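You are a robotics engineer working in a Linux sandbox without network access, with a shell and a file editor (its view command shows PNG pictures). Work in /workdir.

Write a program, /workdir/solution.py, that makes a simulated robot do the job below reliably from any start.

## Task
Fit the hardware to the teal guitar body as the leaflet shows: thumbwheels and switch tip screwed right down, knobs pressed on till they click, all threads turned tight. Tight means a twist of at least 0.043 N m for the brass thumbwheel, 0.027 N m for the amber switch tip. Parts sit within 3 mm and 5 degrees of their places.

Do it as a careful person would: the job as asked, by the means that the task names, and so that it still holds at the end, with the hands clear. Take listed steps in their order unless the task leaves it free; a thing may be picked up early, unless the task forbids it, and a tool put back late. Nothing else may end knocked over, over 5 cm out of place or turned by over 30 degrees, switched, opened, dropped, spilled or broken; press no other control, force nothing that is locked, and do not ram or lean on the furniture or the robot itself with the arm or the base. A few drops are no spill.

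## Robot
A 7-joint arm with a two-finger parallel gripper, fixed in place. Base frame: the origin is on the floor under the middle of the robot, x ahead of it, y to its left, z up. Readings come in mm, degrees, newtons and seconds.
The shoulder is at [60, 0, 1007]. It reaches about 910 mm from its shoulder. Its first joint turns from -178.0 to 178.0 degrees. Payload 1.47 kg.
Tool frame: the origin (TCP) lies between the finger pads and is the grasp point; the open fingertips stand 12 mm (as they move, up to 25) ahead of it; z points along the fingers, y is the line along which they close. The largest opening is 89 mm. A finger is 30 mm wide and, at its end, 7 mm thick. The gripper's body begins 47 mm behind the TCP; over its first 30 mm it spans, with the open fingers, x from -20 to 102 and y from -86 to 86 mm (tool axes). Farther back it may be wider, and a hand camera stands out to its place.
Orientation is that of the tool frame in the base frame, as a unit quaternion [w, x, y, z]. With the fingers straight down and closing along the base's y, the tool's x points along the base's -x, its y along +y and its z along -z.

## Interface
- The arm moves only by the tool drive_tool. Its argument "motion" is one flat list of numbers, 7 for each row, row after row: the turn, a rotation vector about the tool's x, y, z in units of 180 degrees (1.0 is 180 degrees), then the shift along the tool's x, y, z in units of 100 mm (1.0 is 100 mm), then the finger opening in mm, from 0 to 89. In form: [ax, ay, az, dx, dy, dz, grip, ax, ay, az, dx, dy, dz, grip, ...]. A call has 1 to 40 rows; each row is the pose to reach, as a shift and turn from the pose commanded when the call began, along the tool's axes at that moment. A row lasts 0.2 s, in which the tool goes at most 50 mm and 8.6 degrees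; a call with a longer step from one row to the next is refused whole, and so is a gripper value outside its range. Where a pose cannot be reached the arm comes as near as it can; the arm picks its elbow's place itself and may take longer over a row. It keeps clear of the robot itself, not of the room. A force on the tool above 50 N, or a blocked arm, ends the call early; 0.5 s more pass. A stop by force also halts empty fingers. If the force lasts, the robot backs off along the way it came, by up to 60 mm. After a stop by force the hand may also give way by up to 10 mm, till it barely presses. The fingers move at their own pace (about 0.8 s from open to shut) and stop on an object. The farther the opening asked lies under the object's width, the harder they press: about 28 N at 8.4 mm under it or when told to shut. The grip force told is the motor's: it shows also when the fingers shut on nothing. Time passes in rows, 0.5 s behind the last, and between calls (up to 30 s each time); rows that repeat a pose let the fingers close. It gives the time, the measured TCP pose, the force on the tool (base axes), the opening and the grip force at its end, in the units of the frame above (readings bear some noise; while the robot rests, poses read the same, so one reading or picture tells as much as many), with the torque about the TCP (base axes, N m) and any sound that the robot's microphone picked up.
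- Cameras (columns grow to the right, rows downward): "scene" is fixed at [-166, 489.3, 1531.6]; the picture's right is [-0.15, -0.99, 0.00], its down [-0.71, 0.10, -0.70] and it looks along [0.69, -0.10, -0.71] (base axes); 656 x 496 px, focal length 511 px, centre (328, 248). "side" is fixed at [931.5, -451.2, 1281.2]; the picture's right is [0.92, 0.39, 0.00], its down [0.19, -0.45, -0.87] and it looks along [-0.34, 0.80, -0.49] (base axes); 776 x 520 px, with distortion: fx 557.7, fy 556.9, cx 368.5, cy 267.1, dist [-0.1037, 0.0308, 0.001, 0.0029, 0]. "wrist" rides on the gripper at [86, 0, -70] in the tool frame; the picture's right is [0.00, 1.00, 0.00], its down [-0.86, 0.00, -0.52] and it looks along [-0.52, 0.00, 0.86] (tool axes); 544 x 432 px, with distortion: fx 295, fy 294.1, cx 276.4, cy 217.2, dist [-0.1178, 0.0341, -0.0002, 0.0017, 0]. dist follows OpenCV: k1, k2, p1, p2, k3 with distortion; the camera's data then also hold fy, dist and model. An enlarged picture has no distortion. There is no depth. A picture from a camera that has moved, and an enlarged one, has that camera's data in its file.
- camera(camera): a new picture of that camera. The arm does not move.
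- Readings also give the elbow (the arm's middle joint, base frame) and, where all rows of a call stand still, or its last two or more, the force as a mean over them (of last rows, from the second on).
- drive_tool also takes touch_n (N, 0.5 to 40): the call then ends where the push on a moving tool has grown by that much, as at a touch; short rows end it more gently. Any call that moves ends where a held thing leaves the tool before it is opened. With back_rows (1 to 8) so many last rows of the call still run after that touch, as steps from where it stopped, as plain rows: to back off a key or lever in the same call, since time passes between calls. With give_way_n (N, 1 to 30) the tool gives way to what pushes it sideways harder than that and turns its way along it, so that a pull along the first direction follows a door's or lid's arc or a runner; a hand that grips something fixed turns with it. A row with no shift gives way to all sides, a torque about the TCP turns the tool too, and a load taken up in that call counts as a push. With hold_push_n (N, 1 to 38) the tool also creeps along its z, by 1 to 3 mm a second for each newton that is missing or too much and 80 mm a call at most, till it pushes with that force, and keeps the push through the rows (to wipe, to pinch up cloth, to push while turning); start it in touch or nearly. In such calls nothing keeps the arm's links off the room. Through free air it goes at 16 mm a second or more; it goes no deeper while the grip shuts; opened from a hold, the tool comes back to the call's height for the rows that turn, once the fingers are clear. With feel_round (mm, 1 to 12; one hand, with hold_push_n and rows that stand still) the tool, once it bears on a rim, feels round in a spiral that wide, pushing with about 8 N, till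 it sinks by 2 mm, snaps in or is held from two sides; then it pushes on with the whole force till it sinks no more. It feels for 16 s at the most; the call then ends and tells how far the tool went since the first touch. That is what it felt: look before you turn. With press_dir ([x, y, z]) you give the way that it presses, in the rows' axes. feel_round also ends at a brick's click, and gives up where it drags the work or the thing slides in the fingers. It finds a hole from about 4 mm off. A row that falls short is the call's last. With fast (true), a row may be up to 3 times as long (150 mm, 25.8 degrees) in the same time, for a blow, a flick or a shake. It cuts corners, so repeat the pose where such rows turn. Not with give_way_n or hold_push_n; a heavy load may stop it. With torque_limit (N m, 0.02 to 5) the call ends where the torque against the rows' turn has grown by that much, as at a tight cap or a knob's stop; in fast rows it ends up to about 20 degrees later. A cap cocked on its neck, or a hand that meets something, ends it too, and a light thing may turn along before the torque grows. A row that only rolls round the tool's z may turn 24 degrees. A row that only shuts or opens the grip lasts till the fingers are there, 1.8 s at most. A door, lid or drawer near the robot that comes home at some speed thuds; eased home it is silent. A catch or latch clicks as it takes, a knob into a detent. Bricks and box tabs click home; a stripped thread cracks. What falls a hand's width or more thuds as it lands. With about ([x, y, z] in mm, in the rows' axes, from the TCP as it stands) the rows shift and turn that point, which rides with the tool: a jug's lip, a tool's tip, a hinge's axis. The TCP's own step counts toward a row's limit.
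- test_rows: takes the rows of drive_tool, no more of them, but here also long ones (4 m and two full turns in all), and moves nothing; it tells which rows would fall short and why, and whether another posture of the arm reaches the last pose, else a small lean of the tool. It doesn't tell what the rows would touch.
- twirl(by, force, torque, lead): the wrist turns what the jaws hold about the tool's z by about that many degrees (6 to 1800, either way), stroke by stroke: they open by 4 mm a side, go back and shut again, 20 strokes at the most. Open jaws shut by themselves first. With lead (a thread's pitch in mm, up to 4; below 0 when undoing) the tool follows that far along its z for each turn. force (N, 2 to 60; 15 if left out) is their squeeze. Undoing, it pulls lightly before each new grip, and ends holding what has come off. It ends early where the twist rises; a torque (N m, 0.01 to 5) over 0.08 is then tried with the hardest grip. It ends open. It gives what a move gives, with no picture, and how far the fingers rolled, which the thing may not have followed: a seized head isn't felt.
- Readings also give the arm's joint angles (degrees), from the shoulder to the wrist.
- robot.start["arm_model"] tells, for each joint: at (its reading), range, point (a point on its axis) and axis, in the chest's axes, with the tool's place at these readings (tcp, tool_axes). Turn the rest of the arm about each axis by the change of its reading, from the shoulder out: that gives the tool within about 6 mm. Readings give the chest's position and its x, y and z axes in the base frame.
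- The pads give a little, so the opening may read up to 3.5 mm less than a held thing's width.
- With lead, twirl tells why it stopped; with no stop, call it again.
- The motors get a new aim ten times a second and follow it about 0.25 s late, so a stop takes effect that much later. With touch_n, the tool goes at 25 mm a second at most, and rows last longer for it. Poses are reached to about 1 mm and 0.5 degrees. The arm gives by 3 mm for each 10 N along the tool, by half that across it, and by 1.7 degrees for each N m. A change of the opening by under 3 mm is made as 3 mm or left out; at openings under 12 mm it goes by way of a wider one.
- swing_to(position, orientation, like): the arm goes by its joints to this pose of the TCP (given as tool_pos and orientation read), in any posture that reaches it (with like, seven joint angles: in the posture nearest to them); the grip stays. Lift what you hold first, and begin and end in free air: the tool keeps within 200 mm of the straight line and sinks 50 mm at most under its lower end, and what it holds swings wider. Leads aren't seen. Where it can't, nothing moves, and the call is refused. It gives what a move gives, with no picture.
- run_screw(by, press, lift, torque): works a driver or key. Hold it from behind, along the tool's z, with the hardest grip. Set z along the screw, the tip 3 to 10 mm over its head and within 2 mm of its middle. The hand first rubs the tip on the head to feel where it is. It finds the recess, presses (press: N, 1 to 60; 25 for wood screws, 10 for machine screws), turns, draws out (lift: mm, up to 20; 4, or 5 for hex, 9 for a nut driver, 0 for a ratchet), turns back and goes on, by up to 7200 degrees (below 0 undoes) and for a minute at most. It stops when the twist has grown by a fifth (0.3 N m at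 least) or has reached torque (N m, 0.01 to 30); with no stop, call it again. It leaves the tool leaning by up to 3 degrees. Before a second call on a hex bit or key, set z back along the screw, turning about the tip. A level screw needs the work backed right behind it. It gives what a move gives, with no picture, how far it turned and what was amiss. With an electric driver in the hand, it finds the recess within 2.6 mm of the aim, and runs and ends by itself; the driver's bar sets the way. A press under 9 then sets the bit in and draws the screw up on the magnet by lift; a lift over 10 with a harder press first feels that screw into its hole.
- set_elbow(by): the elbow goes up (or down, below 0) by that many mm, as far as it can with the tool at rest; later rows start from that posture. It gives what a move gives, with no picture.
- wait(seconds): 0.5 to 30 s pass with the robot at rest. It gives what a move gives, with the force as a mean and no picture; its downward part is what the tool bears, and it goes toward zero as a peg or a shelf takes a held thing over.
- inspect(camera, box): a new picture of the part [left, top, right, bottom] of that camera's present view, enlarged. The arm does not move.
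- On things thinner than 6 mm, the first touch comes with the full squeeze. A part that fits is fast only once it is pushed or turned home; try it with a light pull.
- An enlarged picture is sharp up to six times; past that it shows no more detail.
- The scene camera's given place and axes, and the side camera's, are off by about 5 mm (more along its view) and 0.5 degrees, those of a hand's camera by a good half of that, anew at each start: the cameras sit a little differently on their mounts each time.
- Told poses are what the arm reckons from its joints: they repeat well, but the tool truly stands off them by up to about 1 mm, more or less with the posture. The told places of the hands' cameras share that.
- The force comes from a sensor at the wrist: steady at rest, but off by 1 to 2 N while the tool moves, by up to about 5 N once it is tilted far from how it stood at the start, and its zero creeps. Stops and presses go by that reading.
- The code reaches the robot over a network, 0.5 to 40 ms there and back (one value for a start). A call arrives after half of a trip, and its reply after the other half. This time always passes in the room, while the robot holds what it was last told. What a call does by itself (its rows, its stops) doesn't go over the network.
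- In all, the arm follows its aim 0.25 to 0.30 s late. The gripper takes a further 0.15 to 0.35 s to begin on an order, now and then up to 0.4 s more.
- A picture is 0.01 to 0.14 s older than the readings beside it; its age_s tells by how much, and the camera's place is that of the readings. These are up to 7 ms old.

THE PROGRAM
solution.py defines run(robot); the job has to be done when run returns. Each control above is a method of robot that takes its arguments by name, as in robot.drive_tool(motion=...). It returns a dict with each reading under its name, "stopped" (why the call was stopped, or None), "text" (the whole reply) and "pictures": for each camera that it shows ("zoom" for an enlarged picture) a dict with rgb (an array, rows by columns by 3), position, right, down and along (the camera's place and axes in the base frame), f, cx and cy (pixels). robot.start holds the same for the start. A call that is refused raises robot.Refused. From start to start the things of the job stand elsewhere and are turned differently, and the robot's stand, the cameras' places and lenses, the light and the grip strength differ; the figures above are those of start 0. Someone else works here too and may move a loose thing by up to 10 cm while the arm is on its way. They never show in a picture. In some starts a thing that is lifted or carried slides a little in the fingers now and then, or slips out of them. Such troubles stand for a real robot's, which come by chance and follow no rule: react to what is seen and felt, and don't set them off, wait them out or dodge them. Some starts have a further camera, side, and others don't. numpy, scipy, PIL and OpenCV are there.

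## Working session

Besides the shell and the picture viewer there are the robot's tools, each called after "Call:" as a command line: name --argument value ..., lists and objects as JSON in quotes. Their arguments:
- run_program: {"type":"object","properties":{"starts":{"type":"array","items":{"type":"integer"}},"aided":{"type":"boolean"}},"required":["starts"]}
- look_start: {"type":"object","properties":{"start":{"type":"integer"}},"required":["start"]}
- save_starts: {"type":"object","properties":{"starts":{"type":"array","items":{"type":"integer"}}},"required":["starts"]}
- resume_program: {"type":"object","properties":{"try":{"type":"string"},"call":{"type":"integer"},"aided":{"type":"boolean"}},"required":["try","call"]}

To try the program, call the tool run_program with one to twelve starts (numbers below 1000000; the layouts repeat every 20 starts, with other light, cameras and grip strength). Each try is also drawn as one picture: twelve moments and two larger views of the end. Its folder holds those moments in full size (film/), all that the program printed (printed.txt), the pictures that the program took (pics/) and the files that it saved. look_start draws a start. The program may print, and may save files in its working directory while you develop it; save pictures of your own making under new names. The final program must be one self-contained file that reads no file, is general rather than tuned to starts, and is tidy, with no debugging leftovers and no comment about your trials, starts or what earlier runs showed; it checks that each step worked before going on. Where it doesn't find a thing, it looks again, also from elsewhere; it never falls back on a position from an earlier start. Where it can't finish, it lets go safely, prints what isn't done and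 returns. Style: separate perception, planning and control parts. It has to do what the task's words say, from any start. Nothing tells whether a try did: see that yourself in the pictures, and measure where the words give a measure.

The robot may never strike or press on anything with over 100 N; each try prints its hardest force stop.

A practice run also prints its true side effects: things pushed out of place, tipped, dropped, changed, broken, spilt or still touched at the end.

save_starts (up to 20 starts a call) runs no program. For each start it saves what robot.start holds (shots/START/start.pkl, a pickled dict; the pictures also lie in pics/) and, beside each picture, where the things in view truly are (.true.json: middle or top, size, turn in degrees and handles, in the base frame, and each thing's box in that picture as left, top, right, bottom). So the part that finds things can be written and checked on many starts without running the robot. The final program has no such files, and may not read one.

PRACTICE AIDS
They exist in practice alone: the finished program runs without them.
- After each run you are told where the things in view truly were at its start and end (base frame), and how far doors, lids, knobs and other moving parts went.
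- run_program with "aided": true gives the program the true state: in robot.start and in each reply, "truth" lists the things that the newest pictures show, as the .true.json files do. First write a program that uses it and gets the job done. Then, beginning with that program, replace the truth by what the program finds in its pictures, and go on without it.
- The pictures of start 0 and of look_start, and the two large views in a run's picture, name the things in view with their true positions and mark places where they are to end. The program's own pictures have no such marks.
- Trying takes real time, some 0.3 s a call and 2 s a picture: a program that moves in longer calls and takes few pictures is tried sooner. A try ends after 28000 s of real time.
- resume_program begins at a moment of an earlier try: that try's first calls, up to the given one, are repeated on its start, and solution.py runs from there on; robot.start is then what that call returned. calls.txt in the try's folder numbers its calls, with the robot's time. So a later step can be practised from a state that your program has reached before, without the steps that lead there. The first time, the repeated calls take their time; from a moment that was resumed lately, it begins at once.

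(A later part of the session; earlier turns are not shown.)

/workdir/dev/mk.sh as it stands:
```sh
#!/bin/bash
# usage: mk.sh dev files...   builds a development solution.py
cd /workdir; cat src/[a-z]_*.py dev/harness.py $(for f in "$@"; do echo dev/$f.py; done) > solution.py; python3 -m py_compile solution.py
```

```bash
cd /workdir && cat src/b_perception.py | head -480
```

```text
# =============================================================================
# Perception
# =============================================================================

def edge_field(image, faint):
    """For each pixel, the doubled direction of its colour edge; near zero where there is none."""
    smooth = cv2.GaussianBlur(image, (0, 0), 0.8)
    across, down = (cv2.Sobel(smooth, cv2.CV_32F, *order, scale=1 / 8) for order in ((1, 0), (0, 1)))
    xx, yy, xy = (across * across).sum(2), (down * down).sum(2), (across * down).sum(2)
    return np.dstack([xx - yy, 2 * xy]) / (xx + yy + (2.5 * faint) ** 2)[:, :, None]


def doubled(normals):
    return np.c_[normals[:, 0] ** 2 - normals[:, 1] ** 2, 2 * normals[:, 0] * normals[:, 1]]


def sample(image, pixels):
    pixels = pixels.astype(np.float32)
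    return cv2.remap(image, pixels[..., 0], pixels[..., 1], cv2.INTER_LINEAR, borderMode=cv2.BORDER_REPLICATE)


class View:
    """An enlarged (so undistorted) picture and the camera that took it."""

    def __init__(self, picture, mount_error=None, blockers=()):
        self.image = np.asarray(picture['rgb'], np.float32)
        self.size = np.array(self.image.shape[1::-1])
        self.focal = float(picture['f'])
        self.centre = np.array([picture['cx'], picture['cy']]) - 0.5
        axes = np.array([picture['right'], picture['down'], picture['along']], float).T
        self.told = shift(*picture['position'])
        self.told[:3, :3] = Rotation.from_matrix(axes).as_matrix()
        self.pose = self.told if mount_error is None else self.told @ mount_error
        self.blockers = list(blockers)
        grain = cv2.Laplacian(self.image[:, :, 1], cv2.CV_32F)
        self.faint = 1.5 + 0.3 * float(np.median(abs(grain)))

    @property
    def eye(self):
        return self.pose[:3, 3]

    def pixels(self, local):
        """Pixels of points that are given in the camera's frame."""
        return self.focal * local[..., :2] / np.maximum(local[..., 2:], 1.0) + self.centre

    def project(self, points):
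        return self.pixels(apply(inverse(self.pose), points))

    def holds(self, pixels):
        return ((pixels > 4) & (pixels < self.size - 5)).all(-1)

    def cast(self, pixels, level):
        """Where the rays through the pixels meet a level plane."""
        rays = np.c_[(pixels - self.centre) / self.focal, np.ones(len(pixels))] @ self.pose[:3, :3].T
        return self.eye + rays * ((level - self.eye[2]) / np.minimum(rays[:, 2], -0.3))[:, None]

    def shows(self, points):
        """Which points lie in the picture, and behind none of its blockers."""
        local = apply(inverse(self.pose), points)
        seen = self.holds(self.pixels(local)) & (local[:, 2] > 20)
        seen[seen] = ~hidden_by(self.blockers, points[seen], self.eye)
        return seen

    def behind(self, blockers):
        """The same view, with more things in the way."""
        view = copy.copy(self)
        view.blockers = self.blockers + list(blockers)
        return view

    def sample(self, pixels):
        return sample(self.image, pixels)

    def rest(self, rims, solids):
        """A picture that is zero along these rims and on these convex solids, else one."""
        rest = np.ones(self.size[::-1], np.uint8)
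        cv2.polylines(rest, [np.int32(self.project(rim)) for rim in rims], True, 0)
        for points in solids:
            cv2.fillConvexPoly(rest, cv2.convexHull(np.int32(self.project(points))), 0)
        return cv2.erode(rest, np.ones((9, 9)))

    @cached_property
    def edge_field(self):
        return edge_field(self.image, self.faint)

    def edge_offsets(self, pixels, normals, reach):
        """How far along each normal the likeliest edge lies, and whether there is one."""
        steps = np.arange(-np.ceil(reach) - 3, np.ceil(reach) + 3.1, 0.5)
        line = pixels[:, None] + steps[:, None] * normals[:, None]
        sideways = (normals[:, ::-1] * (-1, 1))[:, None]
        strips = [self.sample(line + k * sideways) for k in (-1.5, -0.5, 0.5, 1.5)]
        profile = gaussian_filter1d(np.mean(strips, axis=0), 2.0, axis=1, order=1)
        slope = 2 * np.linalg.norm(profile, axis=2)
        askew = gaussian_filter1d(strips[3] - strips[0], 2.0, axis=1)
        aligned = np.linalg.norm(askew, axis=2) / 3 < 0.6 * slope
        peak = np.zeros_like(aligned)
        peak[:, 1:-1] = (slope[:, 1:-1] > slope[:, :-2]) & (slope[:, 1:-1] >= slope[:, 2:])
        peak &= aligned & (abs(steps) <= reach) & (slope > self.faint)
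        merit = peak * np.sqrt(slope) * np.exp(-(steps / reach) ** 2)
        rows, best = np.arange(len(pixels)), merit.argmax(1).clip(1, len(steps) - 2)
        before, top, after = (slope[rows, best + k] for k in (-1, 0, 1))
        fine = 0.25 * (before - after) / np.minimum(before - 2 * top + after, -1e-6)
        return steps[best] + fine.clip(-0.25, 0.25), merit.max(1) > 0


@dataclass
class Edges:
    """The edge points of a shape in one view, matched with the picture's edges."""
    view: View
    points: np.ndarray      # in the shape's frame
    normals: np.ndarray     # in the picture
    targets: np.ndarray     # pixels where the edges were found
    found: np.ndarray
    scale: float            # pixels for a mm
    seen: float             # the share of the contour that the view shows

    def misfit(self, pose):
        pixels = self.view.project(apply(pose, self.points))
        return ((self.targets - pixels) * self.normals).sum(1)

    def score(self, pose):
        """The share of the points that lie on an edge; those of rarer directions count more."""
        bins = np.int32(np.arctan2(*self.normals.T) % np.pi / np.pi * 5.99)
        hits = self.found & (abs(self.misfit(pose)) < 0.5 + 0.2 * self.scale)
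        return np.average(hits, weights=(np.bincount(bins)[bins] + len(bins) / 10) ** -0.7)

    def slopes(self, pose):
        """How the edges move with a step of the shape, and with one of the camera."""
        to_camera = inverse(self.view.pose) @ pose
        local = apply(to_camera, self.points)
        depth = local[:, 2:]
        pull = self.view.focal / depth * np.c_[
            self.normals, -(self.normals * local[:, :2] / depth).sum(1)]
        own = pull @ to_camera[:3, :3]
        return np.c_[own, np.radians(np.cross(self.points, own)),
                     -pull, -np.radians(np.cross(local, pull))]


def visible_edges(shape, pose, view):
    """The shape's edge points that the view shows, each matched with its own pixel."""
    points, directions = shape.contour(apply(inverse(pose), view.eye))
    seen = view.shows(apply(pose, points))
    if seen.sum() < 6:
        return None
    points, directions = points[seen], directions[seen]
    pixels = view.project(apply(pose, points))
    along = unit(view.project(apply(pose, points + 0.1 * directions)) - pixels)
    scale = view.focal / np.median(apply(inverse(view.pose) @ pose, points)[:, 2])
    return Edges(view, points, along[:, ::-1] * (-1, 1), pixels, seen[seen], scale, seen.mean())


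def match_edges(edges, reach):
    """Matches each edge point with the likeliest edge within reach."""
    offsets, edges.found = edges.view.edge_offsets(edges.targets, edges.normals,
                                                   max(1.5, reach * edges.scale))
    edges.targets = edges.targets + offsets[:, None] * edges.normals
    return edges


def match_shifted(edges, reach):
    """Matches the whole contour at once, at the shift in the picture that suits it best."""
    radius = reach * edges.scale
    stride = max(1.0, radius / 12)
    steps = np.arange(-12, 13) * stride
    shifts = np.array([s for s in itertools.product(steps, steps) if np.hypot(*s) <= radius])
    found = sample(cv2.GaussianBlur(edges.view.edge_field, (0, 0), stride), edges.targets + shifts[:, None])
    merit = (found * doubled(edges.normals)).sum((1, 2))
    merit *= 1 - 0.15 * (shifts ** 2).sum(1) / radius ** 2
    edges.targets = edges.targets + shifts[merit.argmax()]
    return edges


@dataclass
class Fit:
    pose: np.ndarray
    score: float    # the share of the visible edge points that lie on an edge
    seen: float     # the share of the edge points that were visible, in the best view


def fit_shape(shape, guess, views, doubt, search=0.0, reaches=(1.5, 1.0, 0.6, 0.4), mount_doubt=None):
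    """Moves the shape from the guess till its edges lie on those of the pictures.

    doubt tells how far off the guess may be, for a shift along and a turn about
    each of the shape's axes. With mount_doubt the views' common mount error is
    fitted too, and the views' poses are updated.
    """
    pose, camera = guess, views[0].pose
    count = 6 if mount_doubt is None else 12
    stiffness = np.r_[doubt, mount_doubt or ()] ** -2.0
    rounds = [(match_shifted, search)] * bool(search) + [(match_edges, reach) for reach in reaches]
    for matcher, reach in rounds:
        visible = [visible_edges(shape, pose, view) for view in views]
        matches = [matcher(edges, reach) for edges in visible if edges]
        if not matches:
            return Fit(guess, 0.0, 0.0)
        for _ in range(4):
            strayed = np.r_[pose_step(inverse(guess) @ pose),
                            pose_step(inverse(camera) @ views[0].pose)][:count]
            normal, pull = np.diag(stiffness), -stiffness * strayed
            for match in matches:
                misfit, slopes = match.misfit(pose), match.slopes(pose)[:, :count]
                spread = max(0.4, reach * match.scale / 3)
                noise = 1.0 + 0.3 * match.scale
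                weights = match.found / (1 + (misfit / spread) ** 2) / noise ** 2
                normal += slopes.T @ (slopes * weights[:, None])
                pull += slopes.T @ (misfit * weights)
            step = np.linalg.solve(normal, pull)
            pose = pose @ step_pose(step[:6])
            if mount_doubt:
                for view in views:
                    view.pose = view.pose @ step_pose(step[6:])
    score = np.average([m.score(pose) for m in matches], weights=[m.seen for m in matches])
    return Fit(pose, float(score), max(m.seen for m in matches))


def refit_each(shape, fit, views):
    """Scores a fit in each view apart, as the arm's postures put them a millimetre out.

    The pose is the one that suits the last view.
    """
    fits = [fit_shape(shape, fit.pose, [view], (1, 1, 0.7, 0.1, 0.1, 0.1), reaches=(1.5, 0.8, 0.5))
            for view in views]
    if not fit.seen:
        return fit
    return Fit(fits[-1].pose, np.average([f.score for f in fits], weights=[f.seen + 1e-6 for f in fits]),
               fit.seen)


def level_grid(low, high, level, cell):
    """The points of a grid on a level plane, in rows along x."""
    xs, ys = (np.arange(low[k], high[k], cell) for k in (0, 1))
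    return np.dstack([*np.meshgrid(xs, ys), np.full((len(ys), len(xs)), float(level))])


def on_level(eye, points, level):
    """Where the eye sees the points on a level plane."""
    return eye + (points - eye) * (level - eye[2]) / (points[..., 2:] - eye[2])


def peaks(merit, count, gap):
    """The indices of the highest points of a map, at least gap cells apart."""
    merit, found = merit.astype(np.float32), []
    while len(found) < count and merit.max() > 0:
        row, column = np.unravel_index(merit.argmax(), merit.shape)
        found.append((row, column))
        cv2.circle(merit, (int(column), int(row)), int(gap), 0, -1)
    return found


def teal_bodies(views, level):
    """Rough poses at which the pictures show a teal patch like the guitar's top."""
    cell, half = 5, 55
    grid = level_grid((-400, -900), (1100, 900), level, cell)
    teal = np.zeros(grid.shape[:2], np.float32)
    for view in views:
        pixels = view.project(grid)
        red, green, blue = np.moveaxis(view.sample(pixels), -1, 0)
        hue = (np.minimum(green, 1.35 * blue) - red) / (green + red + 20)
        teal = np.maximum(teal, view.holds(pixels) * np.clip((hue - 0.02) / 0.08, 0, 1))
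    yaws, merits = range(0, 360, 6), []
    for yaw in yaws:
        body = np.zeros((2 * half + 1,) * 2, np.float32)
        cv2.fillPoly(body, [np.int32(apply(turn(z=yaw), OUTLINE)[:, :2] / cell + half + 0.5)], 1)
        border = cv2.dilate(body, np.ones((13, 13))) - body
        merits.append(cv2.filter2D(teal, -1, (body - border / 2) / body.sum()))
    merits = np.array(merits)
    return [shift(*grid[at]) @ turn(z=yaws[merits[:, at[0], at[1]].argmax()])
            for at in peaks(merits.max(0) - 0.1, 3, 200 / cell)]


class EdgeMap:
    """A view laid onto a level plane, with a map of its edges for each of twelve directions."""
    BORDER = 130

    def __init__(self, view, level, cell, wanted=None):
        """wanted is a picture that is zero where edges do not count."""
        corners = view.cast(box_corners((0, view.size[0]), (0, view.size[1])), level)
        self.view, self.level, self.cell = view, level, cell
        fine = level_grid(corners.min(0), corners.max(0), level, cell / 2)
        pixels = view.project(fine)
        colours = view.sample(pixels)
        counts = view.holds(pixels) * (1 if wanted is None else sample(wanted, pixels))
        edges = edge_field(colours, view.faint) * counts[..., None]
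        self.grid = fine[::2, ::2]
        self.colours = cv2.blur(colours, (7, 7))[::2, ::2]
        self.maps = []
        for angle in np.radians(np.arange(12) * 30):
            along = np.clip((edges @ np.float32([np.cos(angle), np.sin(angle)]) - 0.35) / 0.5, 0, 1)
            spread = cv2.GaussianBlur(cv2.dilate(along, np.ones((3, 3))), (0, 0), 0.8)
            self.maps.append(np.pad(spread[::2, ::2], self.BORDER))

    def covered(self, outlines):
        """Which cells lie within the outlines."""
        cells = np.zeros(self.grid.shape[:2], np.uint8)
        for outline in outlines:
            cv2.fillPoly(cells, [np.int32((outline[:, :2] - self.grid[0, 0, :2]) / self.cell)], 1)
        return cells > 0

    def merit(self, shape, pose, rows, columns, eye):
        """How well the shape's contour lies on edges, with its middle at each of these cells."""
        points, directions = shape.contour(apply(inverse(pose), eye))
        every = max(1, len(points) // 90)
        start, end, middle = (on_level(eye, apply(pose, p[::every]), self.level)
                              for p in (points, points + 0.1 * directions, shape.middle[None]))
        along = end - start
        bins = np.round(np.degrees(np.arctan2(along[:, 0], -along[:, 1])) / 15).astype(int) % 12
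        cells = np.round((start - middle)[:, :2] / self.cell).astype(int) + self.BORDER
        total = np.zeros((rows.stop - rows.start, columns.stop - columns.start), np.float32)
        for (x, y), k in zip(cells, bins):
            total += self.maps[k][rows.start + y:rows.stop + y, columns.start + x:columns.stop + x]
        return total / len(cells)

    def scan(self, shape, poses, count, gap, tiles=1, allowed=True):
        """The places where the shape, in one of these poses shifted sideways, matches best.

        With several tiles, each sees the shape from the camera's own direction.
        """
        merits = np.zeros((len(poses), *self.grid.shape[:2]), np.float32)
        cuts = [np.linspace(0, size, tiles + 1).astype(int) for size in self.grid.shape[:2]]
        for row, column in itertools.product(range(tiles), repeat=2):
            rows, columns = slice(*cuts[0][row:row + 2]), slice(*cuts[1][column:column + 2])
            middle = self.grid[rows, columns].mean((0, 1)) if tiles > 1 else self.view.eye
            eye = self.view.eye - middle * (1, 1, 0)
            for merit, pose in zip(merits, poses):
                merit[rows, columns] = self.merit(shape, pose, rows, columns, eye)
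        found = []
        for row, column in peaks(merits.max(0) * allowed - 0.3, count, gap / self.cell):
            pose = poses[merits[:, row, column].argmax()]
            middle = apply(pose, shape.middle)
            found.append(shift(*on_level(self.view.eye, self.grid[row, column], middle[2]) - middle) @ pose)
        return found


def find_guitar(view, level):
    """The best fit of the guitar's outline and cavities to an overview."""
    poses = [shift(z=level) @ turn(z=yaw) for yaw in range(0, 360, 2)]
    fits = [fit_shape(GUITAR_TOP, pose, [view], (8, 8, 15, 0.1, 0.1, 3), reaches=(8, 5, 3, 2))
            for pose in EdgeMap(view, level, 4.0).scan(GUITAR_TOP, poses, 3, 20)]
    best = max(fits, key=lambda fit: fit.score, default=None)
    return best and Fit(upright(best.pose), best.score, best.seen)


def find_board(views, level):
    """The pose of the board that the views show, or None."""
    poses = [shift(z=level) @ turn(z=yaw) for yaw in range(0, 180, 2)]
    guesses = [guess for view in views
               for guess in EdgeMap(view, level + BOARD_HEIGHT, 3.0).scan(BOARD, poses, 2, 20)]
    fits = [fit_shape(BOARD, guess, views, (5, 5, 1, 0.1, 0.1, 2), reaches=(5, 3, 2, 1))
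            for guess in guesses]
    best = max((refit_each(BOARD, fit, views) for fit in fits), key=lambda fit: fit.score, default=None)
    log('board', best and best.score) #dev
    if not best or best.score < 0.5:
        return None
    return upright(best.pose, level)


def has_colour(colour, rgb):
    """Glare turns gold white, so all that is not black passes for gold."""
    grey = rgb.min(-1) + 7 > 0.47 * rgb.max(-1)
    black = grey & (rgb.max(-1) < 165)
    return {'grey': grey, 'black': black, 'gold': ~black,
            'amber': rgb[..., 2] < 0.36 * rgb[..., 0], 'brass': rgb[..., 2] < 0.42 * rgb[..., 1]}[colour]


def shows_colour(kind, pose, views):
    """Whether the part has its colour in the view where it glares least."""
    points = apply(pose, kind.shape.core)
    shown = [(view, points[view.shows(points)]) for view in views]
    rank = 20 if kind.colour == 'amber' else 50     # glare washes amber out, but for its darker side
    colours = [np.percentile(view.sample(view.project(seen)[None])[0], rank, axis=0)
               for view, seen in shown if len(seen) > len(points) / 3]
    if kind.colour == 'grey':
        return any(has_colour('grey', rgb) for rgb in colours)
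    return bool(colours) and has_colour(kind.colour, min(colours, key=np.sum))


def footprint(shape, pose):
    """The outline of the shape from above."""
    points = np.vstack([solid.points for solid in shape.solids] or [shape.points])
    return cv2.convexHull(np.float32(apply(pose, points)[:, :2]))[:, 0]


@dataclass(eq=False)
class Thing:
    kind: Kind
    pose: np.ndarray
    score: float = 1.0

    @property
    def middle(self):
        return apply(self.pose, self.kind.shape.middle)

    @property
    def merit(self):
        """A small round outline lies on edges by chance more easily."""
        return self.score - 0.2 * self.kind.round

    def overlaps(self, other):
        outlines = [footprint(thing.kind.shape, thing.pose) for thing in (self, other)]
        return cv2.intersectConvexConvex(*outlines)[0] > 0.3 * min(map(cv2.contourArea, outlines))

    def coincides(self, other):
        return self.kind.shape.middle[2] == other.kind.shape.middle[2] and (
            np.linalg.norm((self.middle - other.middle)[:2]) < 5)

    def rivals(self, other):
        """Whether only one of the two can be real. Two clear sightings may lie on one another."""
        clear = self.kind is not other.kind and min(self.score, other.score) > 0.75
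        return self.coincides(other) or self.overlaps(other) and not clear


@dataclass
class Held:
    """A part in the hand."""
    kind: Kind
    pose: np.ndarray        # in the tool frame
    width: float
    origin: 'Stance'        # how it was taken

    def thing(self, tool):
        return Thing(self.kind, tool @ self.pose)

    @property
    def points(self):
        return apply(self.pose, self.kind.shape.shell)


def resting_poses(kind, level):
    """The ways in which a part can lie on a level surface."""
    size = kind.shape.high - kind.shape.low
    if not kind.round:
        yaws = np.linspace(0, 180, int(size[1] / 2.3), endpoint=False)
        return [shift(z=level) @ turn(z=yaw) for yaw in yaws]
    lying = [shift(z=level + size[0] / 2) @ turn(z=yaw) @ turn(x=90) for yaw in range(0, 360, 24)]
    return [shift(z=level)] + (lying if kind.rolls else [])


def leaning_poses(kind, heights):
    """Ways in which a part may have landed on something, with its middle at these heights, in groups."""
    if kind.round:
        groups = [[turn(z=yaw) @ turn(x=lean) for lean in leans for yaw in range(0, 360, 24 if lean else 360)]
                  for leans in ((0, 22, 45), (68, 90, 110))]
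    else:
        leans = [((0, 0), (17, 0), (-17, 0), (0, 22), (0, -22)), ((35, 0), (-35, 0), (0, 45), (0, -45))]
        leans += [((0, 68), (0, -68), (0, 90), (0, -90))] * kind.tumbles
        leans += [((0, 180),)] * (kind.tumbles and not kind.reversible)
        groups = [[pose @ turn(*lean) for pose in resting_poses(kind, 0) for lean in group] for group in leans]
    return [[shift(z=height) @ pose @ shift(*-kind.shape.middle) for pose in group for height in heights]
            for group in groups]


def supporting_plane(points, relief, spot):
    """The plane (normal and offset) in which the points rest on the relief, weighed down at the spot."""
    support = np.c_[points[:, :2], relief.under(points)]
    planes = np.array([[0, 0, 1, -support[:, 2].max()]])
    if np.ptp(support[:, 2]) > 0:
        hull = ConvexHull(np.vstack([support, support.mean(0) - (0, 0, 200)]), qhull_options='QJ').equations
        planes = np.vstack([planes, hull[hull[:, 2] > 0.5]])
    return planes[((planes[:, :2] @ spot[:2] + planes[:, 3]) / planes[:, 2]).argmax()]


def settled_poses(kind, guess, relief, eye):
    """The poses in which the part could rest on the relief, and look as at the guess from the eye."""
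    shape, seen = kind.shape, apply(guess, kind.shape.middle)
    stance = kind.lays[kind.lay(guess)]
    centre, ray, poses = apply(stance, shape.middle), seen - eye, []
    across, underside = guess[:3, :3] @ stance[0, :3], shape.underside(stance)
    for lean in ((0, 0, 0), (6, 0, 0), (-6, 0, 0), (0, 6, 0), (0, -6, 0)):
        frame = shift(*seen) @ turn(z=heading(across)) @ shift(*-centre)
        for _ in range(3):
            spot = apply(frame, centre * (1, 1, 0) + lean)
            points = spot[None] if kind.round else apply(frame, underside)
            plane = supporting_plane(points, relief, spot)
            normal = plane[:3]
            side = unit(np.cross(normal, across))
            frame = shift(*eye + ray * (centre[2] - plane[3] - normal @ eye) / (normal @ ray))
            frame[:3, :3] = np.c_[np.cross(side, normal), side, normal]
            frame = frame @ shift(*-centre)
        if all(abs(pose_step(inverse(pose) @ frame @ stance)).max() > 2.5 for pose in poses):
```

```bash
cd /workdir && cat src/b_perception.py | tail -n +481
```

```text
            poses.append(frame @ stance)
    return poses


def level_pose(kind, guess, level, eye):
    """The pose upright on this level that looks as the guess does from the eye."""
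    middle = on_level(eye, apply(guess, kind.shape.middle), level + kind.shape.middle[2])
    return shift(*middle[:2], level) @ turn(z=heading(guess[:3, 0]))


def likely_poses(kind, guess, relief, eye):
    """The ways in which a part that was sighted at the guess could rest there."""
    shape = kind.shape
    if kind.round:
        stances = resting_poses(kind, 0) + [guess] * (kind.lay(guess) != UPRIGHT)
        guesses = [shift(*apply(guess, shape.middle) - apply(pose, shape.middle)) @ pose for pose in stances]
    else:
        middle = apply(guess, shape.middle)
        guesses = [guess @ shift(y=slide) for slide in (0, -10, 10)]
        guesses += [shift(*middle) @ turn(z=yaw) @ shift(*-middle) @ guess for yaw in (-8, 8)]
    return [pose for guess in guesses for pose in settled_poses(kind, guess, relief, eye)]


def fit_part(kind, starts, views, close):
    """The best fit of a part from any of these poses."""
    best = Fit(starts[0], 0.0, 0.0)
    for start in starts:
        lay, spin = kind.lays[kind.lay(start)], 0.01 if kind.round else 4
        doubt = ((4, 4, 0.3, 1.5, spin, 12) if kind.is_lying(start) else
                 (4, 4, 0.2, 0.05, 0.05, spin) if tilt(start @ inverse(lay)) < 1 else (4, 4, 1.5, 3, 3, spin))
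        doubt = np.reshape(doubt, (2, 3)) @ abs(lay[:3, :3])
        fit = fit_shape(kind.shape, start, views, doubt.ravel(), 6.0, (2.0, 1.3, 0.8, 0.5))
        if close and len(views) > 1:
            fit = refit_each(kind.shape, fit, views)
        if fit.score > best.score + 0.02:
            best = fit
        if best.score > 0.9 and not kind.is_lying(start):
            break
    return best


def fit_freely(kind, guess, views, close):
    """The fit of a part that may lean in any way."""
    doubt = (4, 4, 4, 12, 12, 0.01 if kind.round else 5)
    fit = fit_shape(kind.shape, guess, views, doubt, 6.0, (4, 3, 2, 1.3, 0.8, 0.5))
    return refit_each(kind.shape, fit, views) if close and len(views) > 1 else fit


def true_side(kind, pose, guess, view):
    """The pose or its flipped twin, as the chamfer tells; where that can't show, the one nearer to the guess."""
    facing = unit(view.eye - pose[:3, 3]) @ pose[:3, 2]
    face = kind.shape.high[2] * (facing > 0)
    rings = [apply(pose, circle_points(kind.chamfer + out, face)) for out in (0, 0.9)]
    seen = view.shows(rings[0]) & view.shows(rings[1])
    if abs(facing) < 0.4 or seen.mean() < 0.5 or view.focal < 4 * np.linalg.norm(view.eye - pose[:3, 3]):
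        wrong = pose[:3, 2] @ guess[:3, 2] < 0
    else:
        inner, outer = view.sample(view.project(np.array(rings)[:, seen]))
        contrast = np.linalg.norm(inner - outer, axis=1) / (np.linalg.norm(outer, axis=1) + 30)
        log('chamfer', np.median(contrast), facing) #dev
        wrong = (np.median(contrast) > 0.08) == (facing > 0)
    return kind.rolled(pose, 180) @ turn(z=180) if wrong else pose


def evidence(thing, view):
    """How much speaks for a sighting: the edges found less those missed, and the brass of a bridge's saddles."""
    shape, eye = thing.kind.shape, apply(inverse(thing.pose), view.eye)
    edges = (thing.score - 0.5) * len(shape.contour(eye)[0])
    if thing.kind is not BRIDGE or shape.solids[-1].hides(SADDLES, eye, 0).any():
        return edges
    brass = has_colour('brass', view.sample(view.project(apply(thing.pose, SADDLES))[None]))
    return edges + 120 * (brass.mean() - 0.5)


def fit_held(held, tool, view):
    """Where a part is in the hand. It is taken to have slid only if the picture clearly says so."""
    shape, guess = held.kind.shape, tool @ held.pose
    closing, gauged = abs(held.pose[1, :3]), abs(held.origin.part[2, :3])
    firm = fit_shape(shape, guess, [view], (*1.5 - 1.1 * gauged, *0.3 + 1.2 * closing), search=2)
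    pads = shift(z=fingertip_reach(held.width) - 5)
    slides = [np.eye(4)]
    if firm.score < 0.7:
        slides += [turn(y=swing) for swing in (-12, 12, -25, 25)] + [shift(x=-10), shift(x=10), shift(z=7)]
    slid = max((fit_shape(shape, tool @ pads @ slide @ inverse(pads) @ held.pose, [view],
                          (*5 - 4 * closing, *0.5 + 10 * closing), 8, (3, 2, 1.5, 1, 0.6, 0.4))
                for slide in slides), key=lambda fit: fit.score)
    log('held', pose_step(inverse(guess) @ firm.pose), firm.score, pose_step(inverse(guess) @ slid.pose), slid.score) #dev
    return slid if slid.score > firm.score + 0.06 else firm


SCAN_HEIGHT = 12.0


class Bench:
    """What is known of the guitar, the boards and the parts."""
    SURE = 0.66

    def __init__(self, guitar):
        self.guitar = guitar
        self.first_place = guitar[:3, 3]
        self.leaflet, self.leaflet_foot = apply(guitar, LEAFLET_ZONE), apply(guitar, LEAFLET_FOOT)
        self.boards = []
        self.obstacles = []         # racks, and what the fingers have run into
        self.loose = []
        self.fitted = {}            # for each step, its part's pose in the guitar's frame
        self.refuted = []           # sightings that a closer look did not bear out
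        self.mishandled = set()     # the kinds of which a part may have been dropped or knocked over

    @property
    def table(self):
        return self.guitar[2, 3] - BODY_HEIGHT

    def relief(self, loose=()):
        """The boards, the guitar with all that is fitted to it, and these loose parts."""
        relief = Relief(self.table)
        relief.add([apply(board, BOARD.points) for board in self.boards] + [self.leaflet])
        relief.paint(apply(self.guitar, OUTLINE), self.guitar[2, 3])
        relief.paint(apply(self.guitar, NECK_POCKET), self.guitar[2, 3] + NECK_POCKET[0, 2])
        for cavity in CAVITIES:
            relief.paint(apply(self.guitar, rectangle_points(19, 35, 0, cavity)),
                         self.guitar[2, 3] + BLACK_PICKUP.home)
        posts = [apply(self.guitar, solid.points) for solid in GUITAR.solids if solid.centre[2] > 0]
        parts = [apply(thing.pose, solid.points) for thing in self.mounted() + list(loose)
                 for solid in thing.kind.shape.solids]
        relief.add(posts + parts + self.obstacles)
        return relief

    def mounted(self, without=None):
        return [Thing(step.kind, self.guitar @ pose) for step, pose in self.fitted.items()
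                if step is not without]

    def rack_level(self, kind):
        return self.table + BOARD_HEIGHT + kind.rack_height

    def rack_of(self, thing):
        """The solids of the rack on which the part lies, if it does."""
        kind = thing.kind
        racked = kind.rack and tilt(thing.pose) < 1 and abs(thing.pose[2, 3] - self.rack_level(kind)) < 1
        return [apply(thing.pose, points) for points in kind.rack] if racked else []

    def best(self, kind):
        """The most promising loose part of a kind, or None. One on the guitar may be in the way."""
        return max((thing for thing in self.loose if thing.kind is kind), default=None,
                   key=lambda thing: thing.score + 0.4 * (thing.middle[2] > self.guitar[2, 3]))

    def wanted(self, kind):
        """How many parts of a kind are still to be put on."""
        return sum(step.kind is kind and step not in self.fitted for step in STEPS)

    def lacks(self, kind):
        return sum(thing.kind is kind for thing in self.loose if thing.score > self.SURE) < self.wanted(kind)

    def doubts(self):
        return [thing for thing in self.loose if thing.score <= self.SURE]

    def confirm(self, thing):
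        """Trusts a close sighting, and forgets the weaker ones of its kind that are then too many."""
        others = [other for other in self.loose if other.kind is thing.kind and other is not thing]
        surplus = sorted(others, key=lambda other: -other.score)[max(0, self.wanted(thing.kind) - 1):]
        self.loose = [other for other in self.loose if other not in surplus or other.score > thing.score]

    def levels(self, kind, guess):
        """The heights at which a part near the guess could stand upright."""
        middle = apply(guess, kind.shape.middle)
        places = [apply(self.guitar, (*step.place, 0)) for step in STEPS if step.kind is kind]
        if min(np.hypot(*(place - middle)[:2]) for place in places) < 15:
            return [self.guitar[2, 3] + kind.rest]
        if middle[2] > self.guitar[2, 3] - 5:
            return []
        racked = [self.rack_level(kind)] if kind.rack else []
        return racked if kind.round else racked + [self.table + BOARD_HEIGHT]

    def measure(self, kind, guess, views, relief, close=True):
        """The part near the guess, or None if its edges or its colour are not there."""
        eye = views[-1].eye
        levels = self.levels(kind, guess) if kind.round or kind.lay(guess) == UPRIGHT else ()
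        starts = [level_pose(kind, guess, level, eye) for level in levels]
        fit = fit_part(kind, starts + likely_poses(kind, guess, relief, eye), views, close)
        if close and fit.score < 0.85:
            free = fit_freely(kind, guess, views, close)
            fit = free if free.score > max(fit.score + 0.1, 0.6) else fit
        if close and kind.chamfer:
            fit.pose = true_side(kind, fit.pose, guess, views[-1])
        return self.sighting(kind, fit, views)

    def measure_again(self, thing, views):
        """A sighted part from close by, or None. One that may have tumbled is tried each way up."""
        kind, guesses, relief = thing.kind, [thing.pose], self.relief()
        if kind in self.mishandled and kind.lay(thing.pose) not in ENDS:
            guesses += [kind.rolled(thing.pose, angle) for angle in kind.rollovers]
        things = [self.measure(kind, guess, views, relief) for guess in guesses
                  if not (kind.reversible and kind.lay(guess) == UPSIDE_DOWN)]
        log('   lays', [t and (kind.lay(t.pose), round(t.score, 2), round(evidence(t, views[-1]))) for t in things]) #dev
        return max(filter(None, things), key=lambda thing: evidence(thing, views[-1]), default=None)

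    def sighting(self, kind, fit, views):
        score = fit.score - 0.3 * max(0.0, 0.9 - fit.seen)
        plain = kind.tumbles and kind.lay(fit.pose) != UPRIGHT     # a bare outline fits by chance more easily
        sunk = apply(fit.pose, kind.shape.middle)[2] < self.table - 4
        good = score > (0.55 if plain else kind.least_score) and not sunk and shows_colour(kind, fit.pose, views)
        return Thing(kind, fit.pose, score) if good else None

    def blockers(self, without=None):
        return [(thing.kind.shape, thing.pose) for thing in self.mounted(without)]

    def assembly(self, without=None):
        """The guitar with what is fitted to it."""
        return Assembly([(GUITAR, np.eye(4))] + [(step.kind.shape, pose) for step, pose in self.fitted.items()
                                                 if step is not without])

    def track_guitar(self, view, without=None):
        """Corrects the guitar's pose from a close view. Returns whether it was about where it had been."""
        fit = fit_shape(self.assembly(without), self.guitar, [view], (2, 2, 0.1, 0.01, 0.01, 0.3), search=5)
        near = np.linalg.norm((fit.pose - self.guitar)[:3, 3]) < 3
        log('track', pose_step(inverse(self.guitar) @ fit.pose), fit.score) #dev
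        show('track', [view], (self.assembly(without), fit.pose)) #dev
        if fit.score > 0.5:
            self.guitar = fit.pose
        return fit.score > 0.5 and near

    def measure_seat(self, step, view):
        """Where the step's part comes to rest, from the very edges that it goes onto."""
        base = step.around
        shape, guess = (base.kind.shape, self.guitar @ self.fitted[base]) if base else (GUITAR, self.guitar)
        view = view.behind(self.blockers(base) + [(GUITAR, self.guitar)] * bool(base))
        fit = fit_shape(shape, guess, [view], (1, 1, 0.1, 0.01, 0.01, 0.7 if base else 0.15))
        log('seat', pose_step(inverse(guess) @ fit.pose), fit.score) #dev
        pose = fit.pose if fit.score > 0.4 else guess
        return raised(pose, step.kind.rest - base.kind.home) if base else pose @ step.seat(step.kind.rest)

    def measure_mounted(self, step, height, view):
        """The step's part in its place at about this height, or just over it; or None."""
        kind = step.kind
        view = view.behind(self.blockers(step) + [(GUITAR, self.guitar)])
        doubt = (0.3, 0.3, 4, 0.3, 0.3, 0.01) if kind.round else (0.7, 0.7, 4, 2, 2, 0.7)
        fit = fit_shape(kind.shape, self.guitar @ step.seat(height), [view], doubt, search=6)
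        log('check', pose_step(inverse(self.guitar @ step.seat(height)) @ fit.pose), fit.score) #dev
        show('check', [view], (kind.shape, fit.pose)) #dev
        good = fit.score > 0.45 and shows_colour(kind, fit.pose, [view])
        return Thing(kind, fit.pose, fit.score) if good else None

    def sits(self, step, thing, height):
        """Whether the part is at the step's place, level, and no higher than about this."""
        pose = inverse(self.guitar @ step.seat(height)) @ thing.pose
        square = tilt(pose) < 20 if step.kind.round else max(tilt(pose), abs(wrap(heading(pose[:3, 0]), 180))) < 5
        return np.hypot(*pose[:2, 3]) < 3.5 and pose[2, 3] < 2.2 and square

    def snug(self, step, thing):
        """The pose in the guitar's frame in which the seated part ends."""
        seat, play = step.seat(step.kind.home), 0.0 if step.kind.round else 1.0
        pose = inverse(self.guitar @ seat) @ thing.pose
        x, y, yaw = np.clip([*pose[:2, 3], wrap(heading(pose[:3, 0]), 180)], -play, play)
        return seat @ shift(x, y) @ turn(z=yaw)

    def add(self, thing):
        """Keeps the better one where two sightings are rivals."""
        rivals = [other for other in self.loose if other.rivals(thing)]
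        if all(thing.merit > other.merit for other in rivals):
            self.loose = [other for other in self.loose if other not in rivals] + [thing]

    def update(self, views, keep=None):
        """Forgets the parts that have left their places in the views, and adds new ones.

        keep is a part that was measured from close by; no other sighting displaces it.
        """
        self.loose = [thing for thing in self.loose if not self.is_gone(thing, views)]
        self.loose += [keep] if keep else []
        relief = self.relief()
        for view, on_guitar in itertools.product(views, (False, True)):
            kinds = list(filter(self.lacks, KINDS))
            level = self.guitar[2, 3] if on_guitar else self.table + BOARD_HEIGHT / 2
            edges = EdgeMap(view, level + SCAN_HEIGHT, 1.5) if kinds else None
            for kind in filter(self.lacks, kinds):
                for guess in self.guesses(kind, edges, on_guitar):
                    if self.is_news(Thing(kind, guess), views):
                        thing = self.measure(kind, guess, views, relief, close=False)
                        if thing and not self.is_refuted(thing) and not (keep and keep.rivals(thing)):
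                            self.add(thing)

    def seek(self, kind, view):
        """Searches the view for a part of this kind that may lean on anything."""
        view = view.behind(self.blockers())
        relief, top = self.relief(self.known()), self.guitar[2, 3]
        for on_guitar, heights in ((True, (top + 6, top + 18)), (False, (top - 34, top - 22))):
            edges = EdgeMap(view, np.mean(heights), 1.0, self.unexplained(view))
            region = self.region(kind, edges, on_guitar)
            groups = leaning_poses(kind, heights) if region.any() else ()
            for guess in (guess for poses in groups for guess in edges.scan(kind.shape, poses, 8, 8, 2, region)):
                thing = self.measure(kind, guess, [view], relief)
                log('   seek', Thing(kind, guess), thing) #dev
                if thing and not self.is_refuted(thing) and not any(map(thing.coincides, self.mounted())):
                    self.add(thing)

    def unexplained(self, view):
        """A picture that is zero where the view shows the edges of what is known."""
        rims = [apply(raised(self.guitar, z), OUTLINE) for z in (0, -BODY_HEIGHT)]
        rims += [apply(board, BOARD.points) for board in self.boards]
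        shapes = [(GUITAR, self.guitar)] + [(thing.kind.shape, thing.pose) for thing in self.known()]
        solids = [apply(pose, solid.points) for shape, pose in shapes + view.blockers for solid in shape.solids]
        return view.rest(rims, solids + self.obstacles + [self.leaflet_foot])

    def is_gone(self, thing, views):
        fit = fit_shape(thing.kind.shape, thing.pose, views, (2, 2, 1, 1, 1, 2), search=4)
        return fit.seen > 0.8 and (fit.score < thing.kind.least_score - 0.1
                                   or not shows_colour(thing.kind, fit.pose, views))

    def known(self):
        return self.mounted() + [thing for thing in self.loose if thing.score > self.SURE]

    def is_news(self, sighting, views):
        return not any(map(sighting.overlaps, self.known())) and (
            sighting.kind is RING or shows_colour(sighting.kind, sighting.pose, views))

    def is_refuted(self, thing):
        return any(other.kind is thing.kind and other.overlaps(thing) and thing.score < other.score + 0.1
                   for other in self.refuted)

    def region(self, kind, edges, on_guitar):
        """The cells of the map, on the guitar or beside it, at which a part's middle could be."""
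        region = edges.view.holds(edges.view.project(edges.grid))
        region &= edges.covered([apply(self.guitar, TABLE_ZONE)])
        region &= edges.covered([apply(self.guitar, OUTLINE)]) == on_guitar
        return region if kind.colour == 'grey' else region & has_colour(kind.colour, edges.colours)

    def guesses(self, kind, edges, on_guitar):
        """Poses at which the map may show a part of this kind that lies level and free."""
        region = self.region(kind, edges, on_guitar)
        region &= ~edges.covered([footprint(thing.kind.shape, thing.pose) for thing in self.known()])
        if not region.any():
            return []
        poses = resting_poses(kind, edges.level - SCAN_HEIGHT)
        if kind.rack and not on_guitar:
            poses += resting_poses(kind, self.rack_level(kind))
        tiles = 3 if kind.round or kind.shape.high[2] > 20 else 1
        return edges.scan(kind.shape, poses, 4, max(12, kind.shape.high[1] / 2), tiles, region)
```

```bash
cd /workdir && ls runs | tail -30; ls runs/037_start102 | head -20; dev/L 037_start102 225 262 200 -q | head -60; echo; dev/L 037_start104 135 160 200 -q | head -50
```

```text
031_start70
031_start71
031_start72
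031_start73
032_start73
033_start67
033_start72
034_start67
035_start64
035_start69
036_start74
036_start75
036_start76
036_start77
036_start78
036_start79
036_start80
036_start81
036_start82
036_start83
036_start84
036_start85
037_start100
037_start101
037_start102
037_start103
037_start104
037_start105
037_start106
037_start107
calls.txt
film.png
log.txt
o0029_examine0.jpg
o0032_take0.jpg
o0032_take1.jpg
o0046_examine0.jpg
o0049_examine0.jpg
o0065_examine0.jpg
o0068_take0.jpg
o0068_take1.jpg
o0080_examine0.jpg
o0091_examine0.jpg
o0102_examine0.jpg
o0105_take0.jpg
o0105_take1.jpg
o0117_examine0.jpg
o0120_take0.jpg
o0120_take1.jpg
o0135_examine0.jpg
  T 225 knob 55,643,773 y-45 t0
INJECT knob 10 13
  T 226 knob 203,353,792 y-38 t87
!!! Trying again: inj. @ 226

===== knob (-80, -105)
track [-0.06 1.11 -0.04 0. -0. 0.19] 0.96
check [-0.05 -0.01 -0.52 -0. -0. 0. ] 0.03
[231] set_e by=300 t500.2 p[172.4,339.6,855.5] F[0.1,-0.3,-0.4] T0.01 w88.7/0.1 ['out of reach, approached as far as the arm can: row 1']
round [206.1 352.9 761.02] ring(377.3,-27.3,-30.1 t0 s0.92) ring(284.4,-68.8,-30.3 t0 s0.81) pickub(264.1,29.2,-20.9 t0 s0.83) plate(-331.6,-62.6,-24.6 t0 s0.85) bridg(-325.5,83.0,-27.0 t0 s0.83) thum
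lays [(4, 0.92, 53)]
examine knob(-79.5,-119.6,9.8 t90 s0.75) knob(-79.8,-119.8,10.2 t88 s0.92)
plan STAGED w20 f-8.5 c0.6 o32/32 p-2/-0 r15/63 at [204.5 355.62 810.17]
lays [(4, np.float64(0.91), 50)]
measured knob(-79.3,-119.9,10.6 t88 s0.91)
plan STAGED w20 f-8.5 c0.6 o32/32 p-2/-0 r15/63 at [204.87 355.37 810.51]
  T 242 knob 203,353,798 y-38 t87
  T 243 knob 203,353,807 y-38 t87
INJECT knob 1 4
  T 244 knob 236,409,792 y-27 t171
!!! Trying again: inj. @ 244

===== knob (-80, -105)
round [247.8 443.4 760.98] ring(377.3,-27.3,-30.1 t0 s0.92) ring(284.4,-68.8,-30.3 t0 s0.81) pickub(264.1,29.2,-20.9 t0 s0.83) plate(-331.6,-62.6,-24.6 t0 s0.85) bridg(-325.5,83.0,-27.0 t0 s0.83) thum
lays [(0, 0.61, 17)]
examine knob(-91.9,-59.4,9.8 t90 s0.75) knob(-92.0,-58.8,9.6 t0 s0.61)
plan w20 f4.5 c0.5 o32/32 p0/-0 r7/5 at [234.63 406.03 811.48]
lays [(0, np.float64(0.72), 33)]
measured knob(-92.9,-56.9,12.6 t7 s0.72)
plan w20 f1.5 c0.8 o32/32 p5/-0 r-24/5 at [236.36 406.49 811.45]
  T 256 knob 235,409,792 y-25 t173
  T 257 knob 236,409,798 y-25 t173
  T 258 knob 237,409,807 y-25 t173
  T 259 knob 207,354,820 y-52 t179
held [ 0.24 -0.36 0.31 -1.04 0.02 -0. ] 0.74 [ 0.18 0.1 0.86 -1.23 0.1 -0. ] 0.74
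track [ 0.34 -0.84 -0. 0. -0. -0.05] 0.89
seat [-0. 0.01 -0.01 0. -0. 0. ] 0.84
  T 262 knob 213,365,809 y-52 t178

track [-0.85 -0.34 -0.04 0. -0. 0.01] 0.92
check [ 0.04 -0.08 3.89 0.02 0.01 -0. ] 0.09
round [307.5 -14.1 761.53] ring(301.1,-59.5,-30.4 t0 s0.81) ring(420.2,-122.2,-32.0 t7 s0.92) pickub(304.7,60.4,-21.0 t0 s0.84) pickug(382.9,104.3,-20.9 t0 s0.76) bridg(-326.6,68.5,-26.8 t0 s0.69) thu
lays [(0, 0.9, 59)]
examine knob(-105.5,-105.4,9.6 t0 s0.87) knob(-105.8,-105.7,9.6 t0 s0.90)
plan w20 f4.5 c0.5 o32/32 p0/0 r-61/6 at [311.1 -6.13 812.04]
lays [(0, np.float64(0.94), 66)]
measured knob(-104.9,-104.4,10.3 t0 s0.94)
plan w20 f1.5 c0.6 o32/32 p0/0 r58/6 at [312.41 -6.92 809.68]
  T 147 knob 312,-6,798 y-88 t0
  T 148 knob 312,-6,807 y-88 t0
INJECT knob 5 8
  T 149 knob 270,-17,792 y-171 t162
!!! Trying again: inj. @ 149

===== knob (-80, -105)
  T 150 knob 268,-16,792 y-173 t173
  T 151 knob 268,-17,792 y-172 t171
track [ 0.65 0.01 -0.02 0. -0. -0.04] 0.91
check [-0.02 -0.03 4.72 0.02 -0. -0. ] 0.13
seek knob(-96.1,-150.2,6.0 t45 s1.00) knob(-97.3,-151.0,9.9 t90 s0.65)
seek knob(-102.5,-44.7,18.0 t45 s1.00) None
seek knob(-121.1,-146.1,18.0 t22 s1.00) None
seek knob(-103.4,-43.7,18.0 t90 s1.00) None
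seek knob(-95.1,-151.3,6.0 t90 s1.00) knob(-97.3,-151.0,9.8 t90 s0.66)
seek knob(-123.9,-145.1,18.0 t68 s1.00) None
seek knob(-47.4,-34.3,6.0 t110 s1.00) None
seek knob(0.9,-188.8,-22.0 t45 s1.00) None
seek knob(75.1,-197.1,-34.0 t45 s1.00) None
seek knob(11.6,-188.2,-22.0 t45 s1.00) None
seek knob(-7.9,-188.6,-22.0 t45 s1.00) None
seek knob(91.5,-197.6,-34.0 t45 s1.00) None
seek knob(-17.7,-188.3,-22.0 t45 s1.00) None
seek knob(65.9,-196.8,-34.0 t45 s1.00) None
seek knob(-28.4,-187.9,-22.0 t45 s1.00) None
seek knob(0.3,-196.9,-34.0 t68 s1.00) None
seek knob(10.9,-218.8,-34.0 t68 s1.00) None
seek knob(89.1,-208.0,-22.0 t110 s1.00) None
seek knob(17.7,-196.4,-34.0 t68 s1.00) None
seek knob(9.5,-197.2,-34.0 t68 s1.00) None
seek knob(80.3,-208.7,-22.0 t110 s1.00) None
seek knob(-311.7,-216.4,-34.0 t110 s1.00) knob(-312.7,-218.5,-32.1 t90 s0.42)
seek knob(-14.0,-195.5,-34.0 t68 s1.00) None
round [301.5 -28.6 761.49] ring(300.5,-59.3,-30.4 t0 s0.81) ring(419.7,-121.9,-32.0 t7 s0.92) pickub(304.0,60.7,-21.0 t0 s0.84) pickug(382.2,104.6,-20.9 t0 s0.76) bridg(-327.3,68.2,-26.7 t0 s0.69) thu
lays [(0, 0.62, 17)]
examine knob(-97.3,-151.0,9.8 t90 s0.66) knob(-96.9,-150.7,9.6 t0 s0.62)
plan w20 f3.0 c0.8 o32/32 p0/0 r-5/6 at [272.5 -16.87 810.48]
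lays [(0, np.float64(0.88), 58)]
measured knob(-96.6,-146.9,15.5 t12 s0.88)
plan w20 f1.5 c0.4 o32/32 p-12/0 r10/6 at [273.79 -17.91 814.52]
```

```bash
cd /workdir && cat >> dev/cases.txt <<'E'
037_start102 244 10 [10]
037_start104 149 10 [10]
E
sed -n '240,247p' runs/037_start102/calls.txt | cut -c1-150; sed -n '146,152p' runs/037_start104/calls.txt | cut -c1-150; ls runs/037_start102/*.pkl runs/037_start104/*.pkl; dev/mk.sh r; cat dev/f3.py
```

```text
240 525.2 s drive_tool
241 527.3 s drive_tool
242 528.7 s drive_tool
243 530.2 s drive_tool
244 532.4 s drive_tool
245 533.6 s drive_tool
246 536.0 s drive_tool
247 539.0 s drive_tool
146 274.3 s drive_tool
147 275.7 s drive_tool
148 277.2 s drive_tool
149 279.5 s drive_tool
150 280.6 s drive_tool
151 282.2 s drive_tool
152 284.6 s drive_tool
runs/037_start102/state10.pkl
runs/037_start102/state11.pkl
runs/037_start102/state9.pkl
runs/037_start104/state10.pkl
runs/037_start104/state11.pkl
runs/037_start104/state9.pkl

# ---------------- fault injection: chosen steps only, each part let go several times on its way
import random
_travel=Arm.travel; DROPS={}; CUR=[None]; TIMES=3; WHICH=(9,10,11)
_do2=Job.do
def _do3(self,step):
    CUR[0]=step
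    try: _do2(self,step)
    except Setback as e: print('GAVE UP',e); self.withdraw()
Job.do=_do3
def _work(self):
    self.bench=Bench(self.locate_guitar()); self.survey()
    for k in WHICH: self.do(STEPS[k])
    self.done=set(STEPS)
Job.work=_work
def _faulty(self,rows):
    if not self.held or DROPS.get(CUR[0],0)>=TIMES or len(rows)<5: return _travel(self,rows)
    DROPS[CUR[0]]=DROPS.get(CUR[0],0)+1; rnd=random.Random(int(self.pose[0,3]*977+self.joints[6]*31)); k=rnd.randint(1,len(rows)); rows=(rows+rows[-1:]*4)[:min(k+3,40)]
    wide=min(89,self.held.width+14); steps=[pose_step(inverse(self.aim)@p) for p in rows]
    motion=[float(n) for i,s in enumerate(steps) for n in (*s[3:]/180,*s[:3]/100,self.grip if i<k else wide)]
    log('INJECT',self.held.kind.name,k,len(rows))
    self.read(self.robot.drive_tool(motion=motion)); self.aim=self.pose; self.grip=self.clear=wide; self.held=None
    JOB[0].hand.clear=wide
    raise Setback('inj')
Arm.travel=_faulty
_p2=print
def print(*a):
    if 'inj' in str(a[0]): log('!!!',*a,'@',SPY[0].n)
    else: _p2(*a)
```

Call:
resume_program --try "037_start102" --call 244 --aided true

```text
start 102: the program ran to its end; ended at 857 s after 142 calls; force stops 0; side effects: none; picture: runs/038_start102/film.png
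truly, at the start (base frame, mm): teal guitar body middle [343.0, 389.0, 773.0], turned -42.0 degrees; black bridge pickup middle [557.0, 230.0, 761.0], turned -51.0 degrees; cream pickup ring middle [506.0, 144.0, 752.0], turned -42.0 degrees; gold neck pickup middle [716.0, 179.0, 758.0], turned -32.0 degrees; cream pickup ring middle [602.0, 112.0, 752.0], turned 35.0 degrees; six-saddle bridge middle [160.0, 669.0, 755.0], turned 45.0 degrees; black tailpiece middle [192.0, 701.0, 754.0], turned 45.0 degrees; white control plate middle [56.0, 566.0, 757.0], turned -45.0 degrees; brass thumbwheel middle [100.0, 666.0, 757.0], turned -45.0 degrees; black dome knob middle [56.0, 643.0, 757.0], turned -45.0 degrees; brass thumbwheel middle [157.0, 610.0, 757.0], turned -45.0 degrees; black dome knob middle [95.0, 604.0, 757.0], turned -45.0 degrees; amber switch tip middle [142.0, 557.0, 754.0], turned 94.0 degrees; pickup board middle [576.0, 162.0, 744.0], turned -42.0 degrees
truly, at the end (base frame, mm): teal guitar body middle [353.0, 377.0, 773.0], turned -43.0 degrees; black bridge pickup middle [557.0, 230.0, 761.0], turned -51.0 degrees; cream pickup ring middle [506.0, 144.0, 752.0], turned -42.0 degrees; gold neck pickup middle [716.0, 179.0, 758.0], turned -32.0 degrees; cream pickup ring middle [602.0, 112.0, 752.0], turned 35.0 degrees; six-saddle bridge middle [160.0, 669.0, 755.0], turned 45.0 degrees; black tailpiece middle [192.0, 702.0, 754.0], turned 45.0 degrees; white control plate middle [56.0, 566.0, 757.0], turned -45.0 degrees; brass thumbwheel middle [100.0, 666.0, 757.0], turned -45.0 degrees; black dome knob middle [212.0, 364.0, 795.0], turned 178.0 degrees; brass thumbwheel middle [157.0, 610.0, 757.0], turned -45.0 degrees; black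 dome knob middle [166.0, 520.0, 750.0], turned -124.0 degrees; amber switch tip middle [249.0, 330.0, 799.0], turned -144.0 degrees; hardware board middle [120.0, 629.0, 750.0], turned -45.0 degrees
Trying again: the fingers cannot get at the knob.
Trying again: the knob does not sit in its place.
```

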